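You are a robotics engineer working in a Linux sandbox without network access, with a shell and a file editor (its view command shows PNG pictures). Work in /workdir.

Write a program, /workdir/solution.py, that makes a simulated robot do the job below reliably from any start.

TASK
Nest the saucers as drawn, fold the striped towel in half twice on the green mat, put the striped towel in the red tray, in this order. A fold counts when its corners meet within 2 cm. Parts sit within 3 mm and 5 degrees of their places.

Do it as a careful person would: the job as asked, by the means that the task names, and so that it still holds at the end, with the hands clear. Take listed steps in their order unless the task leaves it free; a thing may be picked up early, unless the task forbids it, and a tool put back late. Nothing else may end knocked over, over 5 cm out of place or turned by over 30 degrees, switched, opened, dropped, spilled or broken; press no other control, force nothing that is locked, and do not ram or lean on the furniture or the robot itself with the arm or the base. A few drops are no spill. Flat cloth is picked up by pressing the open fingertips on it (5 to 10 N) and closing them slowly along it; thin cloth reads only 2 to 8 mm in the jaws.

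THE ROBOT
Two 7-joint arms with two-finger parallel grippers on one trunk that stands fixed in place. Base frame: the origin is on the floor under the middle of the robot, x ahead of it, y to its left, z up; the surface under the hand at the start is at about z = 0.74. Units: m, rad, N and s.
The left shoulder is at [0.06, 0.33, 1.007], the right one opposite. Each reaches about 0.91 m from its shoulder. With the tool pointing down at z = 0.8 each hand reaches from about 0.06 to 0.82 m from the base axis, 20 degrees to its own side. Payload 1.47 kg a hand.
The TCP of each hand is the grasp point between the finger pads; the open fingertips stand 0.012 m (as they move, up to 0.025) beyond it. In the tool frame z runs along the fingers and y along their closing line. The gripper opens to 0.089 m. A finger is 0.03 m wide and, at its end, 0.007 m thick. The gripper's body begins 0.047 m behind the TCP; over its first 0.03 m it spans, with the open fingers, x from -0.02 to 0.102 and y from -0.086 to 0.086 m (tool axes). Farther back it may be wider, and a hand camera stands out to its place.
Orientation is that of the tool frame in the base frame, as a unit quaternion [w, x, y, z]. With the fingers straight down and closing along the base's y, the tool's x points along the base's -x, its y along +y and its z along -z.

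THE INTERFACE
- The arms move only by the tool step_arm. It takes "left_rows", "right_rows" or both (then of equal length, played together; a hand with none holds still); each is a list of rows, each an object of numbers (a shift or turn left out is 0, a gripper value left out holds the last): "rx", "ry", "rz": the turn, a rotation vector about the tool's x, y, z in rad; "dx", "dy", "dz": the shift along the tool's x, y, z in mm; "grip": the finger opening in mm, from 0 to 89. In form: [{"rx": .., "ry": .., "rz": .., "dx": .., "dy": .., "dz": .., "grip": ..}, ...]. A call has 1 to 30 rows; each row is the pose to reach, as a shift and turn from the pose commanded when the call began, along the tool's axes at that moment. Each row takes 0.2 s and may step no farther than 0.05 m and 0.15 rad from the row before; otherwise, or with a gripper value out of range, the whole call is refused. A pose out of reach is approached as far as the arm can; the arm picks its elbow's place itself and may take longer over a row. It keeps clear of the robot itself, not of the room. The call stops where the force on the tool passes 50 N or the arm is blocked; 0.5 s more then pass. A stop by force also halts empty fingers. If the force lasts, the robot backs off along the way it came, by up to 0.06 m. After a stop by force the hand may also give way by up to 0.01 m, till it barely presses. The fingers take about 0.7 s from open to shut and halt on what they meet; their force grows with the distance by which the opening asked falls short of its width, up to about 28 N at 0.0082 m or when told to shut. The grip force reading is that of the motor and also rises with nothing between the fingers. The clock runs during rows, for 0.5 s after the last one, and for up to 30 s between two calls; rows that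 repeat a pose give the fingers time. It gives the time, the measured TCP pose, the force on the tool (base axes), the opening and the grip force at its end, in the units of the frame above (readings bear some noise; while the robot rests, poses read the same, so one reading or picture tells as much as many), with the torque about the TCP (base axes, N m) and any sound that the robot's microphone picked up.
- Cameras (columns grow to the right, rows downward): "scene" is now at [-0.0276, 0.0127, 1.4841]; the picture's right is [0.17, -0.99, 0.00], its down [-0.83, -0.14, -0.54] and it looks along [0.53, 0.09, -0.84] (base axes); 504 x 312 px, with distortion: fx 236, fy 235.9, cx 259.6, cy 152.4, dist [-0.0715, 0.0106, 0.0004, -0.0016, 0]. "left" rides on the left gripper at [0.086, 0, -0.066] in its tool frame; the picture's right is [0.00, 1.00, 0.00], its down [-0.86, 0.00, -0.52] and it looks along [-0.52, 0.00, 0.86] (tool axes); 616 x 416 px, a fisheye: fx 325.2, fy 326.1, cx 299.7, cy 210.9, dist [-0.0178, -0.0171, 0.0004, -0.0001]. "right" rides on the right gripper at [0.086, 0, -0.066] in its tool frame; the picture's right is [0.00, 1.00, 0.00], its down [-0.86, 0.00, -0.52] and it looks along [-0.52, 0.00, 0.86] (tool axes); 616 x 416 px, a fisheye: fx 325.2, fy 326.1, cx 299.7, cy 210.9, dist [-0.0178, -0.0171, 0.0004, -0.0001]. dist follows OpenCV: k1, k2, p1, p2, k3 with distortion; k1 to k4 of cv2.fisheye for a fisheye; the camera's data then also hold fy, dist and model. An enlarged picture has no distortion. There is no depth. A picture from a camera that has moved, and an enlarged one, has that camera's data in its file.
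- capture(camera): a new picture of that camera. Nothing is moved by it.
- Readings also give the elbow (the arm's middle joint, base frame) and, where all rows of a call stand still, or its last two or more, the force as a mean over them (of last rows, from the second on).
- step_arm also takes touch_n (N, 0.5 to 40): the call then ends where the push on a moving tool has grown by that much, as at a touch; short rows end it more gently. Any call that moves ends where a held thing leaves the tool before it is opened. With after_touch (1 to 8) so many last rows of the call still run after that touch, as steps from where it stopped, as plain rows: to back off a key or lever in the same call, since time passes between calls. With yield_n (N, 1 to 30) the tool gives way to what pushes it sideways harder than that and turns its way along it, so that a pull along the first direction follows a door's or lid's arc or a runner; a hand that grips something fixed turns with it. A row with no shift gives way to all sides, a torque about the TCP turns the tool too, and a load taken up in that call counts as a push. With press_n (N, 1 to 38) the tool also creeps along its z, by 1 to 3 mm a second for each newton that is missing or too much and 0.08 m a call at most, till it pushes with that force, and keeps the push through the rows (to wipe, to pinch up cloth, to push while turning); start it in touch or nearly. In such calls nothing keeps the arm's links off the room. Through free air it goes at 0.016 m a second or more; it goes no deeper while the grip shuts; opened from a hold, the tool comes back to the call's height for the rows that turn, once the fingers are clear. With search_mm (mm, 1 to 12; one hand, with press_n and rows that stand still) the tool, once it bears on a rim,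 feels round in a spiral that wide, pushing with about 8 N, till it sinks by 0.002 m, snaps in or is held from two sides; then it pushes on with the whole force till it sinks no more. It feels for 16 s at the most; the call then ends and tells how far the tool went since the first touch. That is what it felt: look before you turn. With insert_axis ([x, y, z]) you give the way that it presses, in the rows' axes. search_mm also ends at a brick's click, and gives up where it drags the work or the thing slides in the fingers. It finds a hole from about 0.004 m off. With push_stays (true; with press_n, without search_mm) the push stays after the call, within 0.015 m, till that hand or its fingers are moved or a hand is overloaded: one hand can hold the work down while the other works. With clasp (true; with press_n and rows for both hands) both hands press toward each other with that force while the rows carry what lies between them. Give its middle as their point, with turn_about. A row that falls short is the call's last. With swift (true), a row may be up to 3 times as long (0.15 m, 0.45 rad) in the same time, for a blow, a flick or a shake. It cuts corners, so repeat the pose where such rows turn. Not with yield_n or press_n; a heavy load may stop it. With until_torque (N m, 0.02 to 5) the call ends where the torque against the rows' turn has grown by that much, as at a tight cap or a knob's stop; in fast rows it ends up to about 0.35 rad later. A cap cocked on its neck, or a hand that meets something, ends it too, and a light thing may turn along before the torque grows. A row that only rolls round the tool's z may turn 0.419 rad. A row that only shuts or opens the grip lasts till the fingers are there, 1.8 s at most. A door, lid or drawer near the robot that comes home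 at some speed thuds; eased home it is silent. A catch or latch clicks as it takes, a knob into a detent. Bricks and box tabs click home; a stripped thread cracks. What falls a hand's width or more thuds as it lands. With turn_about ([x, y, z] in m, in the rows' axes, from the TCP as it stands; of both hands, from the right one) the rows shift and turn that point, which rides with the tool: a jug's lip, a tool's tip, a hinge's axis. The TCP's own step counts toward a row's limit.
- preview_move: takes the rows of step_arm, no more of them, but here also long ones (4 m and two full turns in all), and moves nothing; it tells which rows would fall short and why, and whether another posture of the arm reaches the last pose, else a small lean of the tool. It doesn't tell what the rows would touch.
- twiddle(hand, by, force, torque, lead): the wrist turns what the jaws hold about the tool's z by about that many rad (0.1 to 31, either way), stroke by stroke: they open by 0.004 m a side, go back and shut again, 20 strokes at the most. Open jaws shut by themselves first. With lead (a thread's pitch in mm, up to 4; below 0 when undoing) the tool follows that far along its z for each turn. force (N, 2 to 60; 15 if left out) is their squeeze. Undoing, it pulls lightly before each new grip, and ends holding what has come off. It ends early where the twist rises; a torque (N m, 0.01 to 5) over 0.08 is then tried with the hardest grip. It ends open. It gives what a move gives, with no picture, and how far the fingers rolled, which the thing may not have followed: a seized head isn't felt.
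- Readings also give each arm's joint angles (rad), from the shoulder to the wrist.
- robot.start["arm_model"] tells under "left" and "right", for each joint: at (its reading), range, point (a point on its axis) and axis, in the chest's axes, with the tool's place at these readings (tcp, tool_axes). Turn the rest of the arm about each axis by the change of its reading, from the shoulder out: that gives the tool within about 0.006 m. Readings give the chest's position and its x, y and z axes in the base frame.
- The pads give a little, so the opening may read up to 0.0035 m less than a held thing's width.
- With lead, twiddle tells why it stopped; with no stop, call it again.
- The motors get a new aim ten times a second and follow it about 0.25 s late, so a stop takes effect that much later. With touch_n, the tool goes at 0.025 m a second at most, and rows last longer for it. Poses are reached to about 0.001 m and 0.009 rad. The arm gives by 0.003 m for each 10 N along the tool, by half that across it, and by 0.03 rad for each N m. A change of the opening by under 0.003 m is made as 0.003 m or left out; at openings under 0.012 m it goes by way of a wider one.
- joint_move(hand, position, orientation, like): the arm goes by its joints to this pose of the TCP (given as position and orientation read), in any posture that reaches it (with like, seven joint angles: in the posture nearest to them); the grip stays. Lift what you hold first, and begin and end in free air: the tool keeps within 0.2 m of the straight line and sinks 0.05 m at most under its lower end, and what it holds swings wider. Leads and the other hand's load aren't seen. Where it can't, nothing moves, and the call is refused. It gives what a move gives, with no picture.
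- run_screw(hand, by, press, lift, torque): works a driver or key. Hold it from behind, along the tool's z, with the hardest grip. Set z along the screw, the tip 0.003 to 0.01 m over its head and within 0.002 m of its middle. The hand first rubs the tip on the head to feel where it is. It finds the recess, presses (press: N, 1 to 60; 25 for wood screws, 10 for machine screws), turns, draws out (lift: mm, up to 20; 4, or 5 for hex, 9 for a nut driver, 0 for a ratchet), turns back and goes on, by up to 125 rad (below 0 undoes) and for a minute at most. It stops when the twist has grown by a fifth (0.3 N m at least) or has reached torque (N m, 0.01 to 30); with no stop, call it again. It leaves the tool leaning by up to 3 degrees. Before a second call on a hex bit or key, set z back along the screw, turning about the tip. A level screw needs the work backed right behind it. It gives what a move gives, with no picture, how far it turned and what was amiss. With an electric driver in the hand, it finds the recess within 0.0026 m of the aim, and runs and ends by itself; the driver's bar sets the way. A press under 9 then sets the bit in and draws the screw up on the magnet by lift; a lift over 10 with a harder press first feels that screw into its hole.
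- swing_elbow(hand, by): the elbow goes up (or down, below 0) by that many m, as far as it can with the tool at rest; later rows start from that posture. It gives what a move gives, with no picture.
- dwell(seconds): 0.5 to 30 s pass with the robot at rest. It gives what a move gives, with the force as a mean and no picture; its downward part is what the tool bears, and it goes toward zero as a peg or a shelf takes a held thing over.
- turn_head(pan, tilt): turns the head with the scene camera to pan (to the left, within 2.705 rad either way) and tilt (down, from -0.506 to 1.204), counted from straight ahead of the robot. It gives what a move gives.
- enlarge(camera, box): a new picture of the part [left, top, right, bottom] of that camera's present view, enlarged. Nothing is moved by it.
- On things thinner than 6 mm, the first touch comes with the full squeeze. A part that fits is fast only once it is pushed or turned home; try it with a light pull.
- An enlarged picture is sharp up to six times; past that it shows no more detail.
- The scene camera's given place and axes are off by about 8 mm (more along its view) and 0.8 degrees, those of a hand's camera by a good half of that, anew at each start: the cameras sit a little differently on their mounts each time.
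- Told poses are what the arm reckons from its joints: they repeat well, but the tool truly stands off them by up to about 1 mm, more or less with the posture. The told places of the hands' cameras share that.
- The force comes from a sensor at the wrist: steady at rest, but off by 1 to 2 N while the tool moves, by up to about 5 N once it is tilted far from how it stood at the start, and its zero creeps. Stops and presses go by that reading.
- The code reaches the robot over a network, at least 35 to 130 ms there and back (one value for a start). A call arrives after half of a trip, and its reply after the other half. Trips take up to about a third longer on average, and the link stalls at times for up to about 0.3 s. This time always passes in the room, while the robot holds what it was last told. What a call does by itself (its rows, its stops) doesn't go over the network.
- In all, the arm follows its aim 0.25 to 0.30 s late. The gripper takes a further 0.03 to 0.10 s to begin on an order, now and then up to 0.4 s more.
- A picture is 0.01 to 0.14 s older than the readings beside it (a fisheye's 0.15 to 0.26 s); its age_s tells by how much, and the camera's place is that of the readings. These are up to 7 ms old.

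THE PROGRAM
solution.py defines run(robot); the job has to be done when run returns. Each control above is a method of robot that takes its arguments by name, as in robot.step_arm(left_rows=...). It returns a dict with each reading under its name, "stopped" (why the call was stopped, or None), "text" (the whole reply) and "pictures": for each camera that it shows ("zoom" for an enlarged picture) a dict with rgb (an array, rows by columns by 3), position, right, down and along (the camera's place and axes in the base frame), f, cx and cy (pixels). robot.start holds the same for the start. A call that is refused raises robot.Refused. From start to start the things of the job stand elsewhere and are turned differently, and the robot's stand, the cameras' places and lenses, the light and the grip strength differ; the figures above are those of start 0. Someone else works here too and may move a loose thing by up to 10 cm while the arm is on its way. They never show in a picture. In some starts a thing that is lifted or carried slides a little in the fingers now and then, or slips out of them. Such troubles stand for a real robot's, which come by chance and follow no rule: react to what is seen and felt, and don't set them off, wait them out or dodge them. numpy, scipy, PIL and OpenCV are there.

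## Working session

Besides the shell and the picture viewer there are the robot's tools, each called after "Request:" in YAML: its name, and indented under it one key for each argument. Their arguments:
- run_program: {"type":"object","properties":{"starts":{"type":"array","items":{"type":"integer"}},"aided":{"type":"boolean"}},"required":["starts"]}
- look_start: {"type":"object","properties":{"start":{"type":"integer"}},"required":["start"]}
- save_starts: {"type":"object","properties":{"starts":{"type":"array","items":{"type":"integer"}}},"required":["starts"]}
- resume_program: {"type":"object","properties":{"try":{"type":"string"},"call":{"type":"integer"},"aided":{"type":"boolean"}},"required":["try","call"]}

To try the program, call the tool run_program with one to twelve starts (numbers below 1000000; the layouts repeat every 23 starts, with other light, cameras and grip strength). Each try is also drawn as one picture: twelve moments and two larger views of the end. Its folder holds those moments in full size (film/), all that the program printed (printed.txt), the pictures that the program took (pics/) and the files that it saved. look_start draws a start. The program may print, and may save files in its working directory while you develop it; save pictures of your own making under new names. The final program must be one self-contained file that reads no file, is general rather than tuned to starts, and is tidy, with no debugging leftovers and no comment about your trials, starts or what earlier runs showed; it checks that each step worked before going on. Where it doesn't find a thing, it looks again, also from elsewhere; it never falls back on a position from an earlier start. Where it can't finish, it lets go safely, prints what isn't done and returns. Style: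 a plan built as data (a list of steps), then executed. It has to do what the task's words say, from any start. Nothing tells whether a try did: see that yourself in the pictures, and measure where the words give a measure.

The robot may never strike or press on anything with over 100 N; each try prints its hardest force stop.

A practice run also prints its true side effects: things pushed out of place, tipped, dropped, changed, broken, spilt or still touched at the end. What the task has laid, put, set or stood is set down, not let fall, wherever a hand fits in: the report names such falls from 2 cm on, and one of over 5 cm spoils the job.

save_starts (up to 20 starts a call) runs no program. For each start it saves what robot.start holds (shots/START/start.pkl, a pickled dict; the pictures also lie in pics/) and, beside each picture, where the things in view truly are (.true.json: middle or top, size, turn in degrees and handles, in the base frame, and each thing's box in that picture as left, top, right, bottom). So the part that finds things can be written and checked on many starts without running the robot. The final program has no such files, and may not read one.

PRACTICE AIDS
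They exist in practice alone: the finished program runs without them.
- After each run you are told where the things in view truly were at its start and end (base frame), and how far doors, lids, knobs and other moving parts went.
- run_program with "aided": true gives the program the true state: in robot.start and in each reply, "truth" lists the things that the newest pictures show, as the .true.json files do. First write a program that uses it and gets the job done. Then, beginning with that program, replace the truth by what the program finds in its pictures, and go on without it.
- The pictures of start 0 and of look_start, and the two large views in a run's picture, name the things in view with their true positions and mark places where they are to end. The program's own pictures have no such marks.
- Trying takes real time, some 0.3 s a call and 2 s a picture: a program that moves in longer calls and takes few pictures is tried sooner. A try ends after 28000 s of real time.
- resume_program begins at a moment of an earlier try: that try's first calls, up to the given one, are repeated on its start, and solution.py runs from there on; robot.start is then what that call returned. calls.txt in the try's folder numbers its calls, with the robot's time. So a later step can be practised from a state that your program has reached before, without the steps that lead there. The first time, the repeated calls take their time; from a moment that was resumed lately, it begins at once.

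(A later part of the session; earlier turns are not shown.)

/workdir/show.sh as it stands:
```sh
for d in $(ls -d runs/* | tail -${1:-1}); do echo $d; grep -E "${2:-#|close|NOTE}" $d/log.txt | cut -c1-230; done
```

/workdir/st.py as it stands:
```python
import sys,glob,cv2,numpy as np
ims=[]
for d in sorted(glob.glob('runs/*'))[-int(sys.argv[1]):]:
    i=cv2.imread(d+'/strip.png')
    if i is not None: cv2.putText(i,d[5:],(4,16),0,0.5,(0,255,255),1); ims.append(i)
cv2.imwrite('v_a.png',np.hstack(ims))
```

Request:
run_program:
  starts: [6,21,18]
  aided: true

```text
start 6: the program ran to its end; ended at 98 s after 48 calls; force stops 0; side effects: none; picture: runs/046_start6/film.png
truly, at the start (base frame, m): blue mixing saucer middle [0.29, -0.413, 0.753], turned 78.0 degrees; green mixing saucer middle [0.463, -0.311, 0.755], turned -106.0 degrees; yellow mixing saucer middle [0.37, -0.28, 0.755], turned -143.0 degrees; orange mixing saucer middle [0.528, -0.409, 0.754], turned 123.0 degrees; red mixing saucer middle [0.392, -0.403, 0.755], turned 78.0 degrees; saucer lid middle [0.248, -0.294, 0.76], turned 140.0 degrees; striped towel middle [0.306, 0.424, 0.728], its own corners [[0.482, 0.558, 0.664], [0.184, 0.556, 0.632], [0.178, 0.246, 0.684], [0.431, 0.212, 0.744]], 78% lying open; green mat top [0.425, 0.05, 0.74], turned -90.0 degrees; linen tray top [0.625, 0.425, 0.744], turned -90.0 degrees; saucer board middle [0.425, -0.305, 0.743], turned -90.0 degrees; saucer stand middle [0.555, -0.257, 0.753], turned -90.0 degrees; red tray middle [0.625, 0.425, 0.752], turned -90.0 degrees
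truly, at the end (base frame, m): blue mixing saucer middle [0.29, -0.413, 0.753], turned 78.0 degrees; green mixing saucer middle [0.463, -0.311, 0.755], turned -106.0 degrees; yellow mixing saucer middle [0.37, -0.28, 0.755], turned -143.0 degrees; orange mixing saucer middle [0.528, -0.409, 0.754], turned 123.0 degrees; red mixing saucer middle [0.392, -0.403, 0.755], turned 78.0 degrees; saucer lid middle [0.248, -0.294, 0.76], turned 140.0 degrees; striped towel middle [0.446, -0.016, 0.745], its own corners [[0.367, -0.122, 0.741], [0.372, -0.089, 0.744], [0.358, -0.097, 0.75], [0.386, -0.119, 0.741]], 28% lying open; green mat top [0.425, 0.05, 0.74], turned -90.0 degrees; linen tray top [0.625, 0.425, 0.744], turned -90.0 degrees; saucer board middle [0.425, -0.305, 0.743], turned -90.0 degrees; red tray middle [0.625, 0.425, 0.752], turned -90.0 degrees; saucer stand middle [0.555, -0.257, 0.753], turned -90.0 degrees

start 21: the program ran to its end; ended at 34 s after 20 calls; force stops 0; side effects: brush towel is still touched; picture: runs/046_start21/film.png
truly, at the start (base frame, m): blue mixing saucer middle [0.459, -0.485, 0.755], turned 10.0 degrees; green mixing saucer middle [0.604, -0.373, 0.755], turned 95.0 degrees; yellow mixing saucer middle [0.521, -0.348, 0.754], turned 60.0 degrees; orange mixing saucer middle [0.606, -0.464, 0.755], turned -19.0 degrees; red mixing saucer middle [0.557, -0.562, 0.754], turned 169.0 degrees; saucer lid middle [0.388, -0.344, 0.759], turned -23.0 degrees; striped towel middle [0.505, 0.208, 0.741], its own corners [[0.591, 0.43, 0.694], [0.323, 0.371, 0.712], [0.424, -0.033, 0.742], [0.708, 0.062, 0.744]], 100% lying open; green mat top [0.575, -0.1, 0.74], turned -90.0 degrees; linen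 tray top [0.775, 0.275, 0.744], turned -90.0 degrees; saucer board middle [0.575, -0.455, 0.743], turned -90.0 degrees
truly, at the end (base frame, m): blue mixing saucer middle [0.459, -0.485, 0.755], turned 10.0 degrees; green mixing saucer middle [0.604, -0.373, 0.755], turned 95.0 degrees; yellow mixing saucer middle [0.521, -0.348, 0.754], turned 60.0 degrees; orange mixing saucer middle [0.606, -0.464, 0.755], turned -19.0 degrees; red mixing saucer middle [0.557, -0.562, 0.754], turned 169.0 degrees; saucer lid middle [0.388, -0.344, 0.759], turned -23.0 degrees; striped towel middle [0.523, 0.047, 0.771], its own corners [[0.637, 0.258, 0.775], [0.369, 0.242, 0.741], [0.383, -0.107, 0.843], [0.665, -0.096, 0.869]], 84% lying open; green mat top [0.575, -0.1, 0.74], turned -90.0 degrees; linen tray top [0.775, 0.275, 0.744], turned -90.0 degrees; saucer stand middle [0.705, -0.407, 0.753], turned -90.0 degrees; saucer board middle [0.575, -0.455, 0.743], turned -90.0 degrees; saucer leaflet middle [1.029, 0.065, 0.873], turned -90.0 degrees; red tray middle [0.775, 0.275, 0.752], turned -90.0 degrees

start 18: the program ran to its end; ended at 103 s after 48 calls; force stops 0; side effects: none; picture: runs/046_start18/film.png
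truly, at the start (base frame, m): blue mixing saucer middle [0.681, -0.308, 0.755], turned -4.0 degrees; green mixing saucer middle [0.431, -0.349, 0.755], turned -90.0 degrees; yellow mixing saucer middle [0.552, -0.143, 0.753], turned 69.0 degrees; orange mixing saucer middle [0.608, -0.303, 0.755], turned -90.0 degrees; red mixing saucer middle [0.521, -0.284, 0.755], turned -11.0 degrees; saucer lid middle [0.41, -0.181, 0.76], turned -141.0 degrees; striped towel middle [0.456, 0.402, 0.738], its own corners [[0.626, 0.605, 0.741], [0.329, 0.624, 0.723], [0.325, 0.209, 0.691], [0.587, 0.184, 0.744]], 95% lying open; green mat top [0.575, 0.1, 0.74], turned -90.0 degrees; linen tray top [0.775, 0.475, 0.744], turned -90.0 degrees; saucer board middle [0.575, -0.255, 0.743], turned -90.0 degrees; saucer stand middle [0.705, -0.207, 0.753], turned -90.0 degrees
truly, at the end (base frame, m): blue mixing saucer middle [0.681, -0.308, 0.755], turned -4.0 degrees; green mixing saucer middle [0.431, -0.349, 0.755], turned -90.0 degrees; yellow mixing saucer middle [0.552, -0.143, 0.753], turned 69.0 degrees; orange mixing saucer middle [0.608, -0.303, 0.755], turned -90.0 degrees; red mixing saucer middle [0.521, -0.284, 0.755], turned -11.0 degrees; saucer lid middle [0.406, -0.186, 0.76], turned -133.0 degrees; striped towel middle [0.486, 0.007, 0.75], its own corners [[0.407, 0.03, 0.741], [0.549, 0.132, 0.746], [0.433, -0.173, 0.75], [0.419, -0.103, 0.741]], 33% lying open; green mat top [0.575, 0.1, 0.74], turned -90.0 degrees; linen tray top [0.775, 0.475, 0.744], turned -90.0 degrees; saucer board middle [0.575, -0.255, 0.743], turned -90.0 degrees
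```

```bash
cd /workdir && sh show.sh 3 "#|NOTE"; python3 st.py 3
```

```text
runs/046_start18
NOTE {}
NOTE flat [[81, 238, 1], [-199, 226, 1], [-188, -194, 2], [107, -184, 4]] L280 R295 F423 N420 max512 open 1.0 top 0.762
NOTE plough [0.0023, 0.0032] [(0.0023, 28.0), (0.0032, 3.6)]
NOTE 1 out FL[0,0,1] NL[-298,-12,1] NR[-307,228,164] FR[-27,231,176] max 416 xy 382
NOTE 1 down FL[0,0,1] NL[-299,-9,1] NR[-295,12,7] FR[1,25,2] max 302 xy 302
NOTE f1 FL[0,0,1] NL[-298,-7,1] NR[-289,-9,1] FR[-1,15,3] max 298 xy 298
NOTE plough [0.0023, 0.0023] [(0.0023, 27.6), (0.0023, 27.6)]
NOTE 2 out FL[0,0,1] NL[98,162,1] NR[264,-116,61] FR[16,-116,5] max 329 xy 324
NOTE 2 down FL[0,0,1] NL[140,99,8] NR[33,-205,11] FR[13,-131,1] max 322 xy 322
NOTE free FL[0,0,1] NL[142,102,6] NR[26,-203,10] FR[12,-133,1] max 326 xy 326
runs/046_start21
NOTE {}
NOTE far right [ 0.53   -0.1071  0.    ]
NOTE flat [[61, 384, 38], [-201, 379, 1], [-192, -42, 2], [104, -33, 4]] L265 R296 F421 N421 max513 open 0.99 top 0.778
    #  left hand out of reach, approached as far as the arm can: row 17 (row 17: the arm would meet the other arm; short by 0.021 m and 0.0 rad)
NOTE plough [0.0027, 0.0032] [(0.0027, 2.6), (0.0032, 4.1)]
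    # lay left hand out of reach, approached as far as the arm can: row 4 (row 4: the arm would meet the other arm; short by 0.014 m and 0.0 rad)
runs/046_start6
NOTE {}
NOTE flat [[58, 290, 15], [-128, 272, 1], [-110, -149, 3], [182, -113, 4]] L187 R294 F422 N421 max494 open 0.86 top 0.764
NOTE plough [0.0024, 0.0024] [(0.0024, 27.5), (0.0024, 28.0)]
NOTE 1 out FL[0,0,1] NL[-300,-9,1] NR[-300,234,166] FR[-12,234,169] max 415 xy 380
NOTE 1 down FL[0,0,1] NL[-300,-9,1] NR[-299,13,7] FR[-1,23,8] max 301 xy 301
NOTE f1 FL[0,0,1] NL[-299,-14,1] NR[-296,-15,1] FR[-1,2,3] max 299 xy 299
NOTE plough [0.0032, 0.0024] [(0.0032, 27.8), (0.0024, 28.7)]
NOTE 2 out FL[0,0,1] NL[256,38,60] NR[250,25,63] FR[17,6,1] max 265 xy 259
NOTE 2 down FL[0,0,2] NL[36,5,9] NR[28,-6,11] FR[18,4,1] max 37 xy 36
NOTE free FL[0,0,1] NL[5,33,4] NR[-9,25,10] FR[19,3,1] max 37 xy 36[ WARN:0@0.017] global loadsave.cpp:275 findDecoder imread_('runs/046_start21/strip.png'): can't open/read file: check file path/integrity
```

View /workdir/v_a.png

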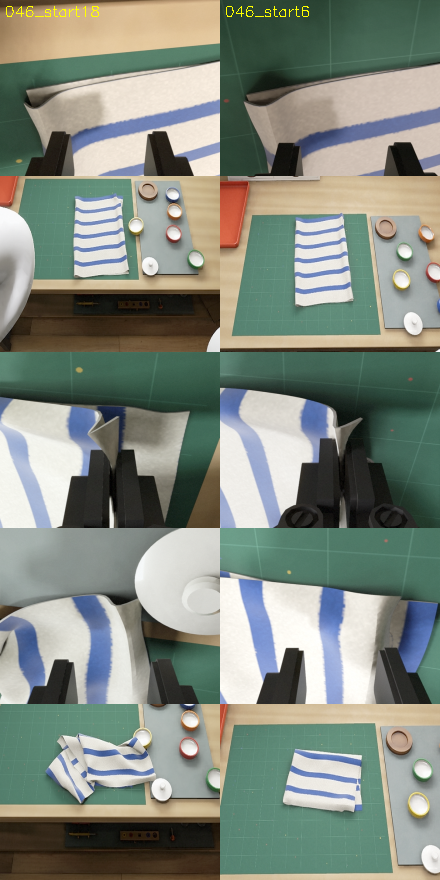

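```bash
cd /workdir; ls; ls dev; cat dev/x1.py; cat v.sh show.sh st.py
```

```text
dev
hz.py
hz2.py
last.sh
mont.py
pics
runs
sheet.py
shots
show.sh
solution.py
st.py
start0
v.sh
v_a.png
v_b.png
cam.py
e1.py
e10.py
e11.py
e12.py
e13.py
e14.py
e15.py
e16.py
e17.py
e18.py
e19.py
e2.py
e20.py
e21.py
e22.py
e23.py
e24.py
e25.py
e26.py
e27.py
e28.py
e3.py
e30.py
e31.py
e32.py
e33.py
e34.py
e4.py
e5.py
e6.py
e7.py
e8.py
e9.py
lay.py
sh1.py
x0.py
x1.py
import numpy as np, cv2, builtins
from scipy.spatial.transform import Rotation as Rot
np.set_printoptions(precision=4,suppress=True,linewidth=200)
_LOG=open('log.txt','w')
def print(*a): builtins.print(*a,file=_LOG,flush=True)
PI=np.pi; UP=np.array([0,0,1.]); HANDS=('left','right')
def Rq(q): return Rot.from_quat([q[1],q[2],q[3],q[0]]).as_matrix()
def down(yaw=0,lean=(0,0)):
    return Rot.from_rotvec([lean[1],-lean[0],0]).as_matrix()@Rot.from_euler('z',yaw).as_matrix()@np.diag([-1.,1,-1])
def tip(g): return float(np.interp(g,[0,6,15,30,45,60,75,89],[.0242,.0249,.0253,.0249,.0235,.0211,.0172,.0122]))
def unit(v):
    v=np.array([v[0],v[1],0.]); return v/np.linalg.norm(v)
def ang(v): return np.arctan2(v[1],v[0])
def at(p,z): return np.array([p[0],p[1],z])
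def yaw_cam(h,d):
    a=ang(d)-PI; mid=2.57 if h=='left' else -2.5
    return a+2*PI*np.round((mid-a)/(2*PI))
class X:
    def __init__(s,robot):
        s.r=robot; s.T={}; s.upd(robot.start)
    def upd(s,r):
        if 'left_position' in r: s.st=r
        for t in r.get('truth',[]): s.T[t['name']]=t
        return r
    def pos(s,h): return np.array(s.st[h+'_position'])
    def R(s,h): return Rq(s.st[h+'_orientation'])
    def state(s,h):
        R=s.R(h); z=R[:,2]; n=np.hypot(z[0],z[1]); lean=z[:2]/max(n,1e-9)*np.arctan2(n,-z[2])
        Q=down(0,lean)@np.diag([-1.,1,-1]); cam=Q.T@R[:,0]
        return s.pos(h),yaw_cam(h,cam),lean
    def rows(s,h,pts,grip=None):
        p0,R0=s.pos(h),s.R(h); out=[]
        for p,yaw,lean in pts:
            d=R0.T@(np.array(p)-p0); rv=Rot.from_matrix(R0.T@down(yaw,lean)).as_rotvec()
            row=dict(zip(('dx','dy','dz','rx','ry','rz'),map(float,np.r_[d*1000,rv])))
            if grip is not None: row['grip']=float(grip)
            out.append(row)
        return out
    def go(s,G,step=0.04,grip=None,tag='',**k):
        A={};B={};n=1
        for h,g in G.items():
            a=s.state(h); g=list(g)+[None]*(3-len(g))
            b=[np.array(g[i],float) if g[i] is not None else a[i] for i in range(3)]
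            if g[1] is not None and g[2] is None: b[2]=np.zeros(2)
            A[h],B[h]=a,b
            n=max(n,int(max(np.linalg.norm(b[0]-a[0])/step,(abs(b[1]-a[1])+np.linalg.norm(b[2]-a[2]))/0.135))+1)
        m=22 if max(abs(B[h][1]-A[h][1]) for h in G)>2.9 else 30
        for i0 in range(0,n,m):
            ts=[(i+1)/n for i in range(i0,min(n,i0+m))]
            r=s.call(tag,**{h+'_rows':s.rows(h,[[a+(b-a)*t for a,b in zip(A[h],B[h])] for t in ts],grip) for h in G},**k)
        return r
    def path(s,P,tag='',grip=None,**k): return s.call(tag,**{h+'_rows':s.rows(h,P[h],grip) for h in P},**k)
    def call(s,tag='',**k):
        r=s.upd(s.r.step_arm(**k))
        for h in HANDS:
            if h+'_rows' in k:
                print(f"{r['time']:.1f}",tag,h,r[h+'_position'],'F',r[h+'_ft_force'],'T',r[h+'_torque'],'op',r[h+'_opening'],r[h+'_finger_force'],r['stopped'] or '')
        std=('time','left_','right_','chest','head pan','left joints allow','right joints allow','stops so far')
        for l in r['text'].split('\n'):
            if not l.startswith(std): print('    #',tag,l[:200])
        return r
    def cap(s,c): return s.upd(s.r.capture(camera=c))['pictures'][c]
    def zoom(s,c,box): return s.upd(s.r.enlarge(camera=c,box=box))['pictures']['zoom']
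def mat(x): return np.array(x.T['green mat']['top'])
def look(x,tag=None):
    x.zoom('scene',[100,50,400,236]); t=x.T['striped towel']; c=np.array(t['own_corners'])
    if tag:
        d=np.linalg.norm(c[:,None]-c[None],axis=2)*1000
        print('NOTE',tag,np.round((c-mat(x))*1000).astype(int).tolist(),'L%.0f R%.0f F%.0f N%.0f max%.0f'%(d[0,1],d[2,3],d[0,3],d[1,2],d.max()),'open',t.get('lies_open'),'top',t['top_z'])
    return c
def rise(x,hands,dz=0.08,**k): x.go({h:(x.pos(h)+UP*dz,) for h in hands},**{'step':0.025,**k})
def park(x,yl=None,yr=None):
    x.go({'left':([0.4,0.5,1.0],yl,(0,0)),'right':([0.4,-0.5,1.0],yr,(0,0))})
def setdown(x,G,g,F,z=0.742,keep=False):
    G={h:(v[0],v[1],np.array(v[2][:2]) if len(v)>2 else np.zeros(2)) for h,v in G.items()}
    def pose(v,up):
        R=down(v[1],v[2]); return (at(v[0],z+0.015*np.linalg.norm(v[2]))-R[:,2]*tip(g)+UP*up,v[1],v[2])
    x.go({h:pose(v,0.06) for h,v in G.items()},grip=None if keep else g)
    x.go({h:pose(v,0.003) for h,v in G.items()},step=0.02)
    x.call('press',**{h+'_rows':[{}]*5 for h in G},press_n=F)
def slide(x,G,E,g=89,F=6,step=0.02):
    setdown(x,G,g,F)
    x.go({h:(at(p,x.pos(h)[2]),y) for h,(p,y) in E.items()},step=step,press_n=F,tag='slide')
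    rise(x,G)
def close(x,hands,g,F,dg=3.1):
    gs=list(np.arange(g-dg,11,-dg))+[0,0]
    for i in range(0,len(gs),30): x.call('close',**{h+'_rows':[{'grip':float(a)} for a in gs[i:i+30]] for h in hands},press_n=F)
def frame(c,axis):
    # returns corners (a0,a1,b0,b1): a = left hand's edge, b = right hand's edge; 0 = minus side, 1 = plus side
    FL,NL,NR,FR=c
    return (FR,FL,NR,NL) if axis=='x' else (NL,FL,NR,FR)
def reflat(x,axis,k0=1):
    for k in (k0,-k0):
        a0,a1,b0,b1=frame(look(x),axis); u=unit(a1+b1-a0-b0); e=unit(a0+a1-b0-b1)
        A,B=(a1,b1) if k>0 else (a0,b0); half=0.21 if axis=='x' else 0.15
        goal=(mat(x)-(A+B)/2)@u*k+half+(0.03 if k==k0 else 0)
        G={'left':(A-u*k*0.035-e*0.04,yaw_cam('left',e)),'right':(B-u*k*0.035+e*0.04,yaw_cam('right',-e))}
        slide(x,G,{h:(p+u*k*max(goal,0.01),y) for h,(p,y) in G.items()},g=30,step=0.015)
def pinch(x,G,g=44,F=6,z=0.742,dg=3.1):
    setdown(x,G,g,F,z); close(x,G,g,F,dg)
    o=[x.st[h+'_opening'] for h in G]
    x.go({h:(at(x.pos(h),0.81),) for h in G},step=0.01,grip=0)
    print('NOTE pinch',o,[(x.st[h+'_opening'],x.st[h+'_finger_force']) for h in G])
def lay(x,G,d,half,end,run,lean=0.0,zl=0.770,drag=0.0,tag='',pics=False,og=25):
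    # end: where the fold ends along d, from the pinch
    P={h:x.pos(h) for h in G}; top=0.741+half+0.013+0.012
    def pose(s,z,a=0): return {h:(at(P[h]+d*s,z),G[h][1],-d[:2]*a+(np.array(G[h][2][:2]) if len(G[h])>2 else 0)) for h in G}
    x.go(pose(end-drag-run,top),step=0.012,tag='lift'); look(x,tag+' hang')
    if pics:
        for h in G: x.cap(h)
    pts=[pose(end-drag-run+run*t,zl+(top-zl)*(1-t),lean*t) for t in np.linspace(0,1,27)[1:]]
    pts+=[pose(end-drag*(1-t),zl,lean) for t in (.33,.66,1)]
    x.path({h:[p[h] for p in pts] for h in G},'lay'); look(x,tag+' laid')
    if pics:
        for h in G: x.cap(h)
    x.call('open',**{h+'_rows':[{'grip':og}]*2 for h in G})
    x.go({h:(x.pos(h)-x.R(h)[:,2]*0.07,) for h in G},step=0.015)
    if pics:
        for h in G: x.cap(h)
    return look(x,tag+' free')
def strip(c):
    FL,NL,NR,FR=c; e=unit(FL+FR-NL-NR); u=np.array([-e[1],e[0],0]); return (FL+FR+NL+NR)/4,e,u
def reflat2(x,w=0.205,F=6):
    for k,extra in ((1,0.025),(-1,0)):
        c=look(x); o,e,u=strip(c); E=(c[0]+c[3])/2 if k>0 else (c[1]+c[2])/2
        goal=(mat(x)-E)@e*k+0.15+extra
        G={'left':(E-e*k*0.035+u*(w-0.03),yaw_cam('left',u)),'right':(E-e*k*0.035+u*0.03,yaw_cam('right',-u))}
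        slide(x,G,{h:(p+e*k*max(goal,0.01),y) for h,(p,y) in G.items()},g=30,step=0.015,F=F)
def stretch2(x,ins=0.045,F=6):
    c=look(x); o,e,u=strip(c); A=(c[0]+c[3])/2; B=(c[1]+c[2])/2
    miss=0.30-min(np.linalg.norm(c[0]-c[1]),np.linalg.norm(c[2]-c[3])); sh=(mat(x)-o)@e
    G={'left':(A-e*0.05+u*ins,yaw_cam('left',u)),'right':(B+e*0.05+u*ins,yaw_cam('right',-u))}
    slide(x,G,{h:(p+e*(sh+k*(miss/2+0.004)),y) for k,(h,(p,y)) in zip((1,-1),G.items())},g=10,step=0.005,F=F)
def rel(x,tag):
    c=look(x); d=np.linalg.norm(c[:,None]-c[None],axis=2)*1000; r=np.round((c-c[2])*1000).astype(int)
    print('NOTE',tag,'FL',r[0].tolist(),'NL',r[1].tolist(),'FR',r[3].tolist(),'z',round((c[2,2]-0.74)*1000),'max',round(d.max())); return c
def lay2(x,G,P,d,half,end,touch=0.02,drag=0.06,run=1.1,lean=0.4,lean0=0.0,zl=0.770,step=0.008,tag='',hang=False):
    top=0.741+half+0.013; R=(top-touch-zl)*run
    def pose(s,z,a=0): return {h:(at(P[h]+d*s,z),G[h][1],-d[:2]*a+(np.array(G[h][2][:2]) if len(G[h])>2 else 0)) for h in G}
    s0=end-R-drag-touch-0.012
    x.go(pose((x.pos('left')-P['left'])@d*0.5+s0*0.5,top+0.012),step=0.015,tag='lift')
    x.go(pose(s0,top+0.012,lean0),step=0.015,tag='lift')
    if hang: rel(x,tag+' hang')
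    K=np.array([(s0,top+0.012,lean0),(s0+touch+0.012,top-touch,lean0),(end-R,top-touch,lean0),(end,zl,lean)])
    L=np.r_[0,np.cumsum(np.linalg.norm(np.diff(K[:,:2],axis=0),axis=1)+1e-6)]; n=int(L[-1]/step)+1
    pts=[pose(*[np.interp(t,L,K[:,j]) for j in range(3)]) for t in np.linspace(0,L[-1],n+1)[1:]]
    for i in range(0,n,30): x.path({h:[p[h] for p in pts[i:i+30]] for h in G},'lay')
    return rel(x,tag+' laid')
def plough(x,G,e,g=46,F=6,dg=3.1,z=0.742,hold=1.0):
    setdown(x,G,g,F,z)
    gs=list(np.arange(g-dg,11,-dg))+[0,0]; rows={}
    for h in G:
        R=x.R(h); rows[h+'_rows']=[dict(zip(('dx','dy','dz'),map(float,R.T@(e*(g-max(a,4))/2*hold))),grip=float(a)) for a in gs]
    x.call('close',**rows,press_n=F)
    o=[x.st[h+'_opening'] for h in G]
    x.go({h:(at(x.pos(h),0.81),) for h in G},step=0.01,grip=0)
    print('NOTE plough',o,[(x.st[h+'_opening'],x.st[h+'_finger_force']) for h in G])
def poly(x,pose,K,step=0.015,tag='lay'):
    K=np.array(K,float); pts=[]
    for a,b in zip(K[:-1],K[1:]):
        A,B=pose(*a),pose(*b); n=int(max(max(np.linalg.norm(A[h][0]-B[h][0])/step,(abs(A[h][1]-B[h][1])+np.linalg.norm(np.array(A[h][2])-B[h][2]))/0.07) for h in A))+1
        pts+=[pose(*(a+(b-a)*t)) for t in np.linspace(0,1,n+1)[1:]]
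    for i in range(0,len(pts),30): x.path({h:[p[h] for p in pts[i:i+30]] for h in pts[0]},tag)
def plough2(x,G,e,g=72,F=7,dg=3.1,t2=3.0,tmax=0.13,stages=1,ff=0,snap=None):
    # G: hand -> (point of the holding finger's inner face, yaw); e points from the edge into the cloth
    tl=lambda g:min(tmax,t2/(g+7))
    setdown(x,{h:(v[0]-e*g/2000,v[1],e*tl(g)) for h,v in G.items()},g,F,0.740)
    gs=list(np.arange(g-dg,11,-dg))+[0,0]; g0=g
    def tcp(h,g):
        R=down(G[h][1],e*tl(max(g,8))); a=R[:,1]*np.sign(R[:,1]@e)
        return -a*max(g,6)/2000-R[:,2]*(tip(g) if ff else 0.023),G[h][1],e[:2]*tl(max(g,8))
    if snap: snap()
    for part in np.array_split(np.array(gs),stages):
        rows={}
        for h in G:
            p0,_,_=tcp(h,g0); R0=down(G[h][1],e*tl(max(g0,8))); rr=[]
            for a in part:
                p,yw,l=tcp(h,a); rr.append(dict(zip(('dx','dy','dz','rx','ry','rz'),map(float,np.r_[R0.T@(p-p0)*1000,Rot.from_matrix(R0.T@down(yw,l)).as_rotvec()])),grip=float(a)))
            rows[h+'_rows']=rr
        x.call('close',**rows,press_n=F); g0=part[-1]
        if snap: snap()
    o=[x.st[h+'_opening'] for h in G]
    x.go({h:(at(x.pos(h),0.81),) for h in G},step=0.01,grip=0)
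    print('NOTE plough',o,[(x.st[h+'_opening'],x.st[h+'_finger_force']) for h in G])
    if snap: snap()
def rel2(x,tag,ref=0):
    c=look(x); d=np.linalg.norm(c[:,None]-c[None],axis=2)*1000; o=c[ref].copy(); o[2]=0.74
    print('NOTE',tag,*[n+str(q).replace(' ','') for n,q in zip(('FL','NL','NR','FR'),np.round((c-o)*1000).astype(int).tolist())],'max %.0f xy %.0f'%(d.max(),1000*np.linalg.norm((c[:,None]-c[None])[...,:2],axis=2).max())); return c
def run(robot):
    try: main(robot)
    except Exception:
        import traceback; print('NOTE CRASH',traceback.format_exc()[-400:].replace('\n',' | '))
def reach(h,tipp,yaw,lean,g=0,out=None):
    sh=np.array([0.06,0.33 if h=='left' else -0.33,1.007]); out=unit(tipp-sh)[:2] if out is None else out[:2]
    for a in np.arange(0,0.8,0.01):
        l=np.array(lean[:2])+out*a; z=down(yaw,l)[:,2]; p=tipp-z*tip(g)
        if np.linalg.norm(p-z*0.247-sh)<0.695: break
    return p,yaw,l
cd /workdir; (cat dev/x1.py dev/$1.py; echo "V=dict($2)") > solution.py
for d in $(ls -d runs/* | tail -${1:-1}); do echo $d; grep -E "${2:-#|close|NOTE}" $d/log.txt | cut -c1-230; done
import sys,glob,cv2,numpy as np
ims=[]
for d in sorted(glob.glob('runs/*'))[-int(sys.argv[1]):]:
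    i=cv2.imread(d+'/strip.png')
    if i is not None: cv2.putText(i,d[5:],(4,16),0,0.5,(0,255,255),1); ims.append(i)
cv2.imwrite('v_a.png',np.hstack(ims))
```

```bash
cd /workdir; cat dev/e34.py; echo ------; cat dev/e25.py; echo -----; cat dev/cam.py
```

```text
EX=np.array([1.,0,0]); EY=np.array([0,1.,0])
def cxm(m): return min(max(m[0]-0.045,0.46),m[0]+0.04)
def onmat(x):
    m=mat(x); FL,NL,NR,FR=look(x); e=unit(FR-NR); u=np.array([-e[1],e[0],0])
    p=FR-e*0.15+u*0.03; q=np.array([cxm(m),min(-0.06,p[1]-0.15),0]); q[1]=max(q[1],m[1]-0.18)
    setdown(x,{'right':(p,yaw_cam('right',u))},89,6); z=x.pos('right')[2]
    k=p+(q-p)*np.array([1,0.55,0])
    x.go({'right':(at(k,z),-PI/2)},step=0.02,press_n=6); x.go({'right':(at(q,z),-PI/2)},step=0.02,press_n=6)
    if q[1]<-0.08: print('NOTE far right',q)
    rise(x,['right'],0.12)
def zig(x,v,hands,e0,e1,T,L,drag,corner,ims,tag):
    # hands: (hand on the left of e, hand on the right); T: touchdown middle; corner: hand -> (index of held corner, index of goal corner)
    P={h:x.pos(h)+x.R(h)[:,2]*0.024 for h in hands}; C=(P[hands[0]]+P[hands[1]])/2; u0=np.cross(UP,e0); u1=np.cross(UP,e1)
    off={h:np.array([(P[h]-C)@e0,(P[h]-C)@u0]) for h in hands}; r0,r1=ang(e0),ang(e1); cam=dict(zip(hands,(1,-1)))
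    def pose(px,py,z,a,r,*dl):
        ee=np.array([np.cos(r),np.sin(r),0]); uu=np.cross(UP,ee); dl=np.reshape(dl,(2,2)) if dl else np.zeros((2,2))
        return {h:reach(h,np.array([px+dl[i,0],py+dl[i,1],0.74+z])+ee*off[h][0]+uu*off[h][1],yaw_cam(h,uu*cam[h]),ee*a,out=EX) for i,h in enumerate(hands)}
    H=L-0.005
    def K(s,z,a=0,dl=np.zeros(4)): return (*(T+e1*s)[:2],z,a,r1,*dl)
    Z=np.zeros(4); M=(C+T)/2
    poly(x,pose,[(C[0],C[1],C[2]-0.74,0.12,r0,*Z),(*(M+e0*0.03)[:2],L*0.6,0,r0,*Z),K(0,H)],step=0.02)
    if drag: E,hd=L-0.04+drag,0.06; way=[K(0,H),K(0.04,H-0.045),K(0.11,H-0.065),K(E-drag-0.02,hd+0.02),K(E,hd)]
    else: E,hd=L/2+0.04,L/2-0.045; way=[K(0,H),K(0.04,H-0.045),K(E,hd)]
    poly(x,pose,way,step=0.015); c=rel2(x,tag+' out')
    P={h:x.pos(h)+x.R(h)[:,2]*0.024 for h in hands}; dl=[]
    for h in hands:
        A,B=corner[h](c); dl.append((B-A)@u1*u1+(B-P[h])@e1*e1+e1*(E+v['short'+tag]/1000)+v['bias'+tag][0]/1000*EX+v['bias'+tag][1]/1000*EY)
    dl=np.array(dl); sB=dl.mean(0)@e1; dl=(dl-e1*sB)[:,:2].ravel(); l=v['lean']; hh=L/2-0.045
    way=[K(E,hd)]+([K(sB+L*0.63,hh,0,dl/3)] if drag else [])+[K(sB+L*0.36,hh*0.97,l/2,dl),K(sB+L*0.15,hh*0.65,l,dl),K(sB+0.008,0.03,l,dl),K(sB,v['zr'+tag],l,dl)]
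    poly(x,pose,way,step=0.012); rel2(x,tag+' down')
    x.call('open',**{h+'_rows':[{'grip':v['og']}]*2 for h in HANDS}); rise(x,HANDS,0.04); ims.append(x.zoom(hands[0] if tag=='1' else 'right',[190,110,410,290])['rgb'])
def fold1(x,v,ims):
    m=mat(x); park(x,yaw_cam('left',-EX),yaw_cam('right',EX)); FL,NL,NR,FR=look(x,'flat'); w=unit(FR-NR); e=np.cross(UP,w); d=v['d1']/1000
    G={'left':(NR+w*v['i1']/1000+e*(d-0.002),yaw_cam('left',-w)),'right':(FR-w*v['i1']/1000+e*(d-0.002),yaw_cam('right',w))}
    plough2(x,G,e,v['d1']+12,v['F'],t2=1.8,tmax=0.09)
    zig(x,v,('left','right'),e,EY,np.array([cxm(m),-0.11,0]),0.42,0,{'left':lambda c:(c[2],c[1]),'right':lambda c:(c[3],c[0])},ims,'1')
    park(x,yaw_cam('left',EY),yaw_cam('right',-EY)); rel2(x,'f1'); ims.append(x.zoom('scene',[170,90,370,250])['rgb'])
def fold2(x,v,ims):
    m=mat(x); FL,NL,NR,FR=look(x); e=unit(FL+FR-NL-NR); u=np.array([-e[1],e[0],0]); o=(NL+NR)/2; d=v['d']/1000
    G={'right':(o+u*v['io']/1000+e*d,yaw_cam('right',-u)),'left':(o+u*v['ic']/1000+e*(d-0.006),yaw_cam('left',u))}
    plough2(x,G,e,v['d']+12,v['F'],t2=v['t2'],tmax=v['tmax']); ims.append(x.zoom('right',[190,150,410,330])['rgb'])
    f=lambda c:((c[1]+c[2])/2,(c[0]+c[3])/2)
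    zig(x,v,('left','right'),e,EX,np.array([max(m[0]-0.2,0.33),np.clip(0,m[1]-0.09,m[1]+0.11),0]),0.30,v['drag'],{'left':f,'right':f},ims,'2')
    park(x); rel2(x,'free'); ims.append(x.zoom('scene',[190,110,350,240])['rgb'])
def main(robot):
    v=dict(io=22,ic=168,d=33,d1=31,i1=20,F=7,t2=3.3,tmax=0.15,lean=0.3,short1=24,short2=18,bias1=(0,0),bias2=(0,0),og=30,drag=0.04,zr1=0.007,zr2=0.010,stage=0); v.update(V); print('NOTE',V)
    x=X(robot); x.cap('scene'); ims=[]
    if v['stage']<1:
        robot.turn_head(pan=0.0,tilt=0.95); park(x,None,-PI/2); x.cap('scene'); onmat(x)
    if v['stage']<2: fold1(x,v,ims)
    fold2(x,v,ims)
    cv2.imwrite('strip.png',np.vstack([cv2.resize((255*(i/255.)**0.7).astype(np.uint8),(220,176),interpolation=cv2.INTER_AREA) for i in ims])[...,::-1])
------
def run(robot):
    x=X(robot); x.cap('scene'); c=rel(x,'begin'); FL,NL,NR,FR=c
    v=dict(og=30,h=0.009,run=0.042,lean=0.1,F=8); v.update(V); print('NOTE',V)
    S={h:x.state(h) for h in HANDS}; e=-unit(S['left'][2]); a0=np.linalg.norm(S['left'][2])
    P={h:x.pos(h)+x.R(h)[:,2]*0.024 for h in HANDS}
    def pose(s,z,a=0): return {h:(at(P[h]+e*s,0.74+z)-down(S[h][1],e[:2]*a)[:,2]*0.024,S[h][1],e[:2]*a) for h in HANDS}
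    x.call('open',**{h+'_rows':[{'grip':v['og']}]*2 for h in HANDS}); rel(x,'open')
    poly(x,pose,[(0,0.012,-a0),(0.0,v['h']+0.002,v['lean']),(v['run'],v['h'],v['lean'])],step=0.008); rel(x,'swept')
    x.call('press',**{h+'_rows':[{}]*10 for h in HANDS},press_n=v['F']); rel(x,'pressed')
    rise(x,HANDS,0.03); rel(x,'up')
    for h in HANDS: x.zoom(h,[170,100,430,330])
    rise(x,HANDS); park(x); rel(x,'free')
    robot.dwell(seconds=20); rel(x,'later')
-----
import numpy as np, cv2, json
def load(f):
    j=json.load(open(f[:-4]+'.json')); j['rgb']=cv2.imread(f)[:,:,::-1].copy(); return j
def project(c,P):
    P=np.asarray(P,float); d=P-np.array(c['position']); X=d@np.array(c['right']); Y=d@np.array(c['down']); Z=d@np.array(c['along'])
    Z=np.maximum(Z,1e-6); a,b=X/Z,Y/Z; k=c.get('dist')
    if k is not None and c.get('model')=='fisheye':
        r=np.hypot(a,b)+1e-12; t=np.arctan(r); s=t*(1+k[0]*t**2+k[1]*t**4+k[2]*t**6+k[3]*t**8)/r; a,b=a*s,b*s
    elif k is not None:
        r2=a*a+b*b; s=1+k[0]*r2+k[1]*r2**2+k[4]*r2**3
        a,b=a*s+2*k[2]*a*b+k[3]*(r2+2*a*a),b*s+k[2]*(r2+2*b*b)+2*k[3]*a*b
    return np.stack([c['f']*a+c['cx'],c.get('fy',c['f'])*b+c['cy']],-1)
def ortho(c,o,hx,hy,z=0.741,res=0.001):
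    xs=o[0]+hx-np.arange(int(2*hx/res))*res; ys=o[1]+hy-np.arange(int(2*hy/res))*res
    P=np.stack(np.broadcast_arrays(xs[:,None],ys[None],z),-1); uv=project(c,P).astype(np.float32)
    return cv2.remap(c['rgb'],uv[...,0],uv[...,1],cv2.INTER_CUBIC)
```

```bash
cd /workdir; cat dev/e24.py; for d in runs/03[2-9]* runs/04[0-6]*; do echo "$d: $(grep -E 'NOTE (\{|plough|free|f1)' $d/log.txt | cut -c6-130 | tr '\n' '|')"; done
```

```text
def run(robot):
    x=X(robot); x.cap('scene'); c=rel(x,'begin'); FL,NL,NR,FR=c
    e=unit(FL+FR-NL-NR); u=np.array([-e[1],e[0],0]); o=(NL+NR)/2
    v=dict(io=20,ic=170,d=33,g=46,t=0.08,F=6,dg=3.1,hold=1.0,lean=0.5,H=0.10,short=30,og=45); v.update(V); print('NOTE',V)
    s=(v['d']-v['g']/2)/1000
    G={'left':(o-u*v['io']/1000+e*s,yaw_cam('left',u),e*v['t']),'right':(o-u*v['ic']/1000+e*(s-0.006),yaw_cam('right',-u),e*v['t'])}
    plough(x,G,e,v['g'],v['F'],v['dg'],hold=v['hold']); rel(x,'up')
    P={h:x.pos(h)+x.R(h)[:,2]*0.024 for h in G}
    def pose(s,z,a=0): return {h:(at(P[h]+e*s,0.74+z)-down(G[h][1],e[:2]*a)[:,2]*0.024,G[h][1],e[:2]*a) for h in G}
    S=0.30-(P['left']-o)@e-v['short']/1000; H=v['H']; print('NOTE S',S)
    poly(x,pose,[(0,.046,v['t']),(0.04,H*0.85,0),(S/2,H,-0.1),(S-0.05,H*0.75,-v['lean']*0.7),(S-0.01,0.03,-v['lean']),(S,0.012,-v['lean'])],step=0.012); c=rel(x,'down')
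    print('NOTE B moved',np.round((c[0]-FL)*1000),np.round((c[3]-FR)*1000))
    x.call('open',**{h+'_rows':[{'grip':v['og']}]*3 for h in G}); rel(x,'open')
    for h in HANDS: x.zoom(h,[170,100,430,330])
    x.go({h:(x.pos(h)-x.R(h)[:,2]*0.07,) for h in G},step=0.015); park(x); rel(x,'free')
runs/032_start6: {'io': 28, 'lo': 0.0, 'ic': 170, 'g': 58, 'gc': 58, 'F': 8}|free FL [13, 145, 2] NL [-12, 158, 1] FR [78, -15, 0] z 1 max 195|
runs/033_start6: {'io': 12, 'lo': 0.1, 'ic': 205, 'lc': 0.1, 'g': 58, 'gc': 58}|free FL [229, 65, -1] NL [229, 30, 14] FR [265, 21, -1] z 2 max 266|
runs/034_start6: {'io': -12, 'lo': -0.08, 'ic': 185}|free FL [39, -11, 0] NL [8, 14, 1] FR [15, -38, 0] z 1 max 52|
runs/035_start6: {}|plough [0.0056, 0.0076] [(0.0056, 27.8), (0.0076, 6.5)]|free FL [-6, 16, -4] NL [-1, 3, 4] FR [-19, -1, 3] z 5 max 23|
runs/036_start6: {}|plough [0.0076, 0.0076] [(0.0076, 5.3), (0.0076, 5.1)]|free FL [18, 9, -18] NL [16, 6, -4] FR [17, 1, -20] z 21 max 27|
runs/037_start6: {}|free FL [1, 9, -15] NL [3, 5, -5] FR [0, 0, -17] z 18 max 18|
runs/038_start6: {}|free FL [8, 7, -16] NL [8, 3, -3] FR [7, -1, -18] z 19 max 19|
runs/039_start6: {}|plough [0.0024, 0.0024] [(0.0024, 25.7), (0.0024, 27.8)]|free [[107, 222, 1], [111, 218, 14], [148, -195, 13], [148, -195, 2]] L14 R11 F419 N415 max419 open 0.52 top 0.757|
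runs/040_start6: {}|free FL [-13, 8, -5] NL [-9, 2, 11] FR [-18, -6, 5] z 6 max 20|
runs/041_start6: {}|
runs/042_start13: {}|
runs/042_start18: {}|f1 [[106, -33, 1], [-194, -49, 1], [-190, -48, 4], [101, -30, 7]] L300 R292 F8 N5 max300 open 0.52 top 0.756|plough [0.0097, 0.0023] [(0.0097, 27.9), (0.0023, 27.9)]|
runs/042_start21: {}|
runs/042_start6: {}|f1 [[147, -17, 1], [-151, -53, 1], [-154, -44, 4], [138, -18, 8]] L300 R293 F11 N10 max302 open 0.51 top 0.755|plough [0.008, 0.0052] [(0.0028, 12.5), (0.0024, 27.9)]|
runs/043_start6: {}|plough [0.0056, 0.0044] [(0.0036, 28.1), (0.0044, 3.7)]|free FL[0,0,1] NL[-276,-29,1] NR[-291,-26,4] FR[-12,-1,8] max 292 xy 292|plough [0.0032, 0.0072] [(0.0032, 28.0), (0.0068, 5.3)]|free FL[0,0,2] NL[-266,-32,1] NR[-276,-27,3] FR[-2,1,22] max 277 xy 277|
runs/044_start6: {}|plough [0.0028] [(0.0028, 27.7)]|free FL[0,0,1] NL[-82,95,7] NR[11,13,1] FR[-6,0,4] max 126 xy 125|
runs/045_start13: {'sg': -1}|f1 FL[0,0,1] NL[-299,14,3] NR[-313,9,1] FR[-22,16,1] max 313 xy 313|plough [0.0064, 0.0064] [(0.0036, 8.4), (0.002, 24.2)]|free FL[0,0,1] NL[19,5,27] NR[24,-4,4] FR[4,-2,6] max 33 xy 24|
runs/045_start18: {'sg': -1}|f1 FL[0,0,3] NL[-301,4,2] NR[-300,-5,1] FR[-10,-6,1] max 301 xy 301|plough [0.0067, 0.0063] [(0.0063, 9.8), (0.0061, 10.9)]|free FL[0,0,1] NL[1,-5,13] NR[10,-14,5] FR[-8,-19,6] max 21 xy 21|
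runs/045_start21: {'sg': -1}|f1 FL[0,0,3] NL[-299,14,3] NR[-308,11,1] FR[-10,-3,1] max 308 xy 308|plough [0.0104, 0.0064] [(0.0104, 26.7), (0.0064, 14.2)]|free FL[0,0,1] NL[8,25,1] NR[117,-111,5] FR[-25,-77,7] max 174 xy 174|
runs/045_start6: {'sg': -1}|f1 FL[0,0,1] NL[-300,24,1] NR[-304,12,1] FR[-10,-13,1] max 304 xy 304|plough [0.006, 0.0064] [(0.006, 11.0), (0.0064, 9.9)]|free FL[0,0,1] NL[0,-4,9] NR[5,-15,4] FR[-12,-20,6] max 24 xy 23|
runs/046_start18: {}|plough [0.0023, 0.0032] [(0.0023, 28.0), (0.0032, 3.6)]|f1 FL[0,0,1] NL[-298,-7,1] NR[-289,-9,1] FR[-1,15,3] max 298 xy 298|plough [0.0023, 0.0023] [(0.0023, 27.6), (0.0023, 27.6)]|free FL[0,0,1] NL[142,102,6] NR[26,-203,10] FR[12,-133,1] max 326 xy 326|
runs/046_start21: {}|plough [0.0027, 0.0032] [(0.0027, 2.6), (0.0032, 4.1)]|
runs/046_start6: {}|plough [0.0024, 0.0024] [(0.0024, 27.5), (0.0024, 28.0)]|f1 FL[0,0,1] NL[-299,-14,1] NR[-296,-15,1] FR[-1,2,3] max 299 xy 299|plough [0.0032, 0.0024] [(0.0032, 27.8), (0.0024, 28.7)]|free FL[0,0,1] NL[5,33,4] NR[-9,25,10] FR[19,3,1] max 37 xy 36|
```

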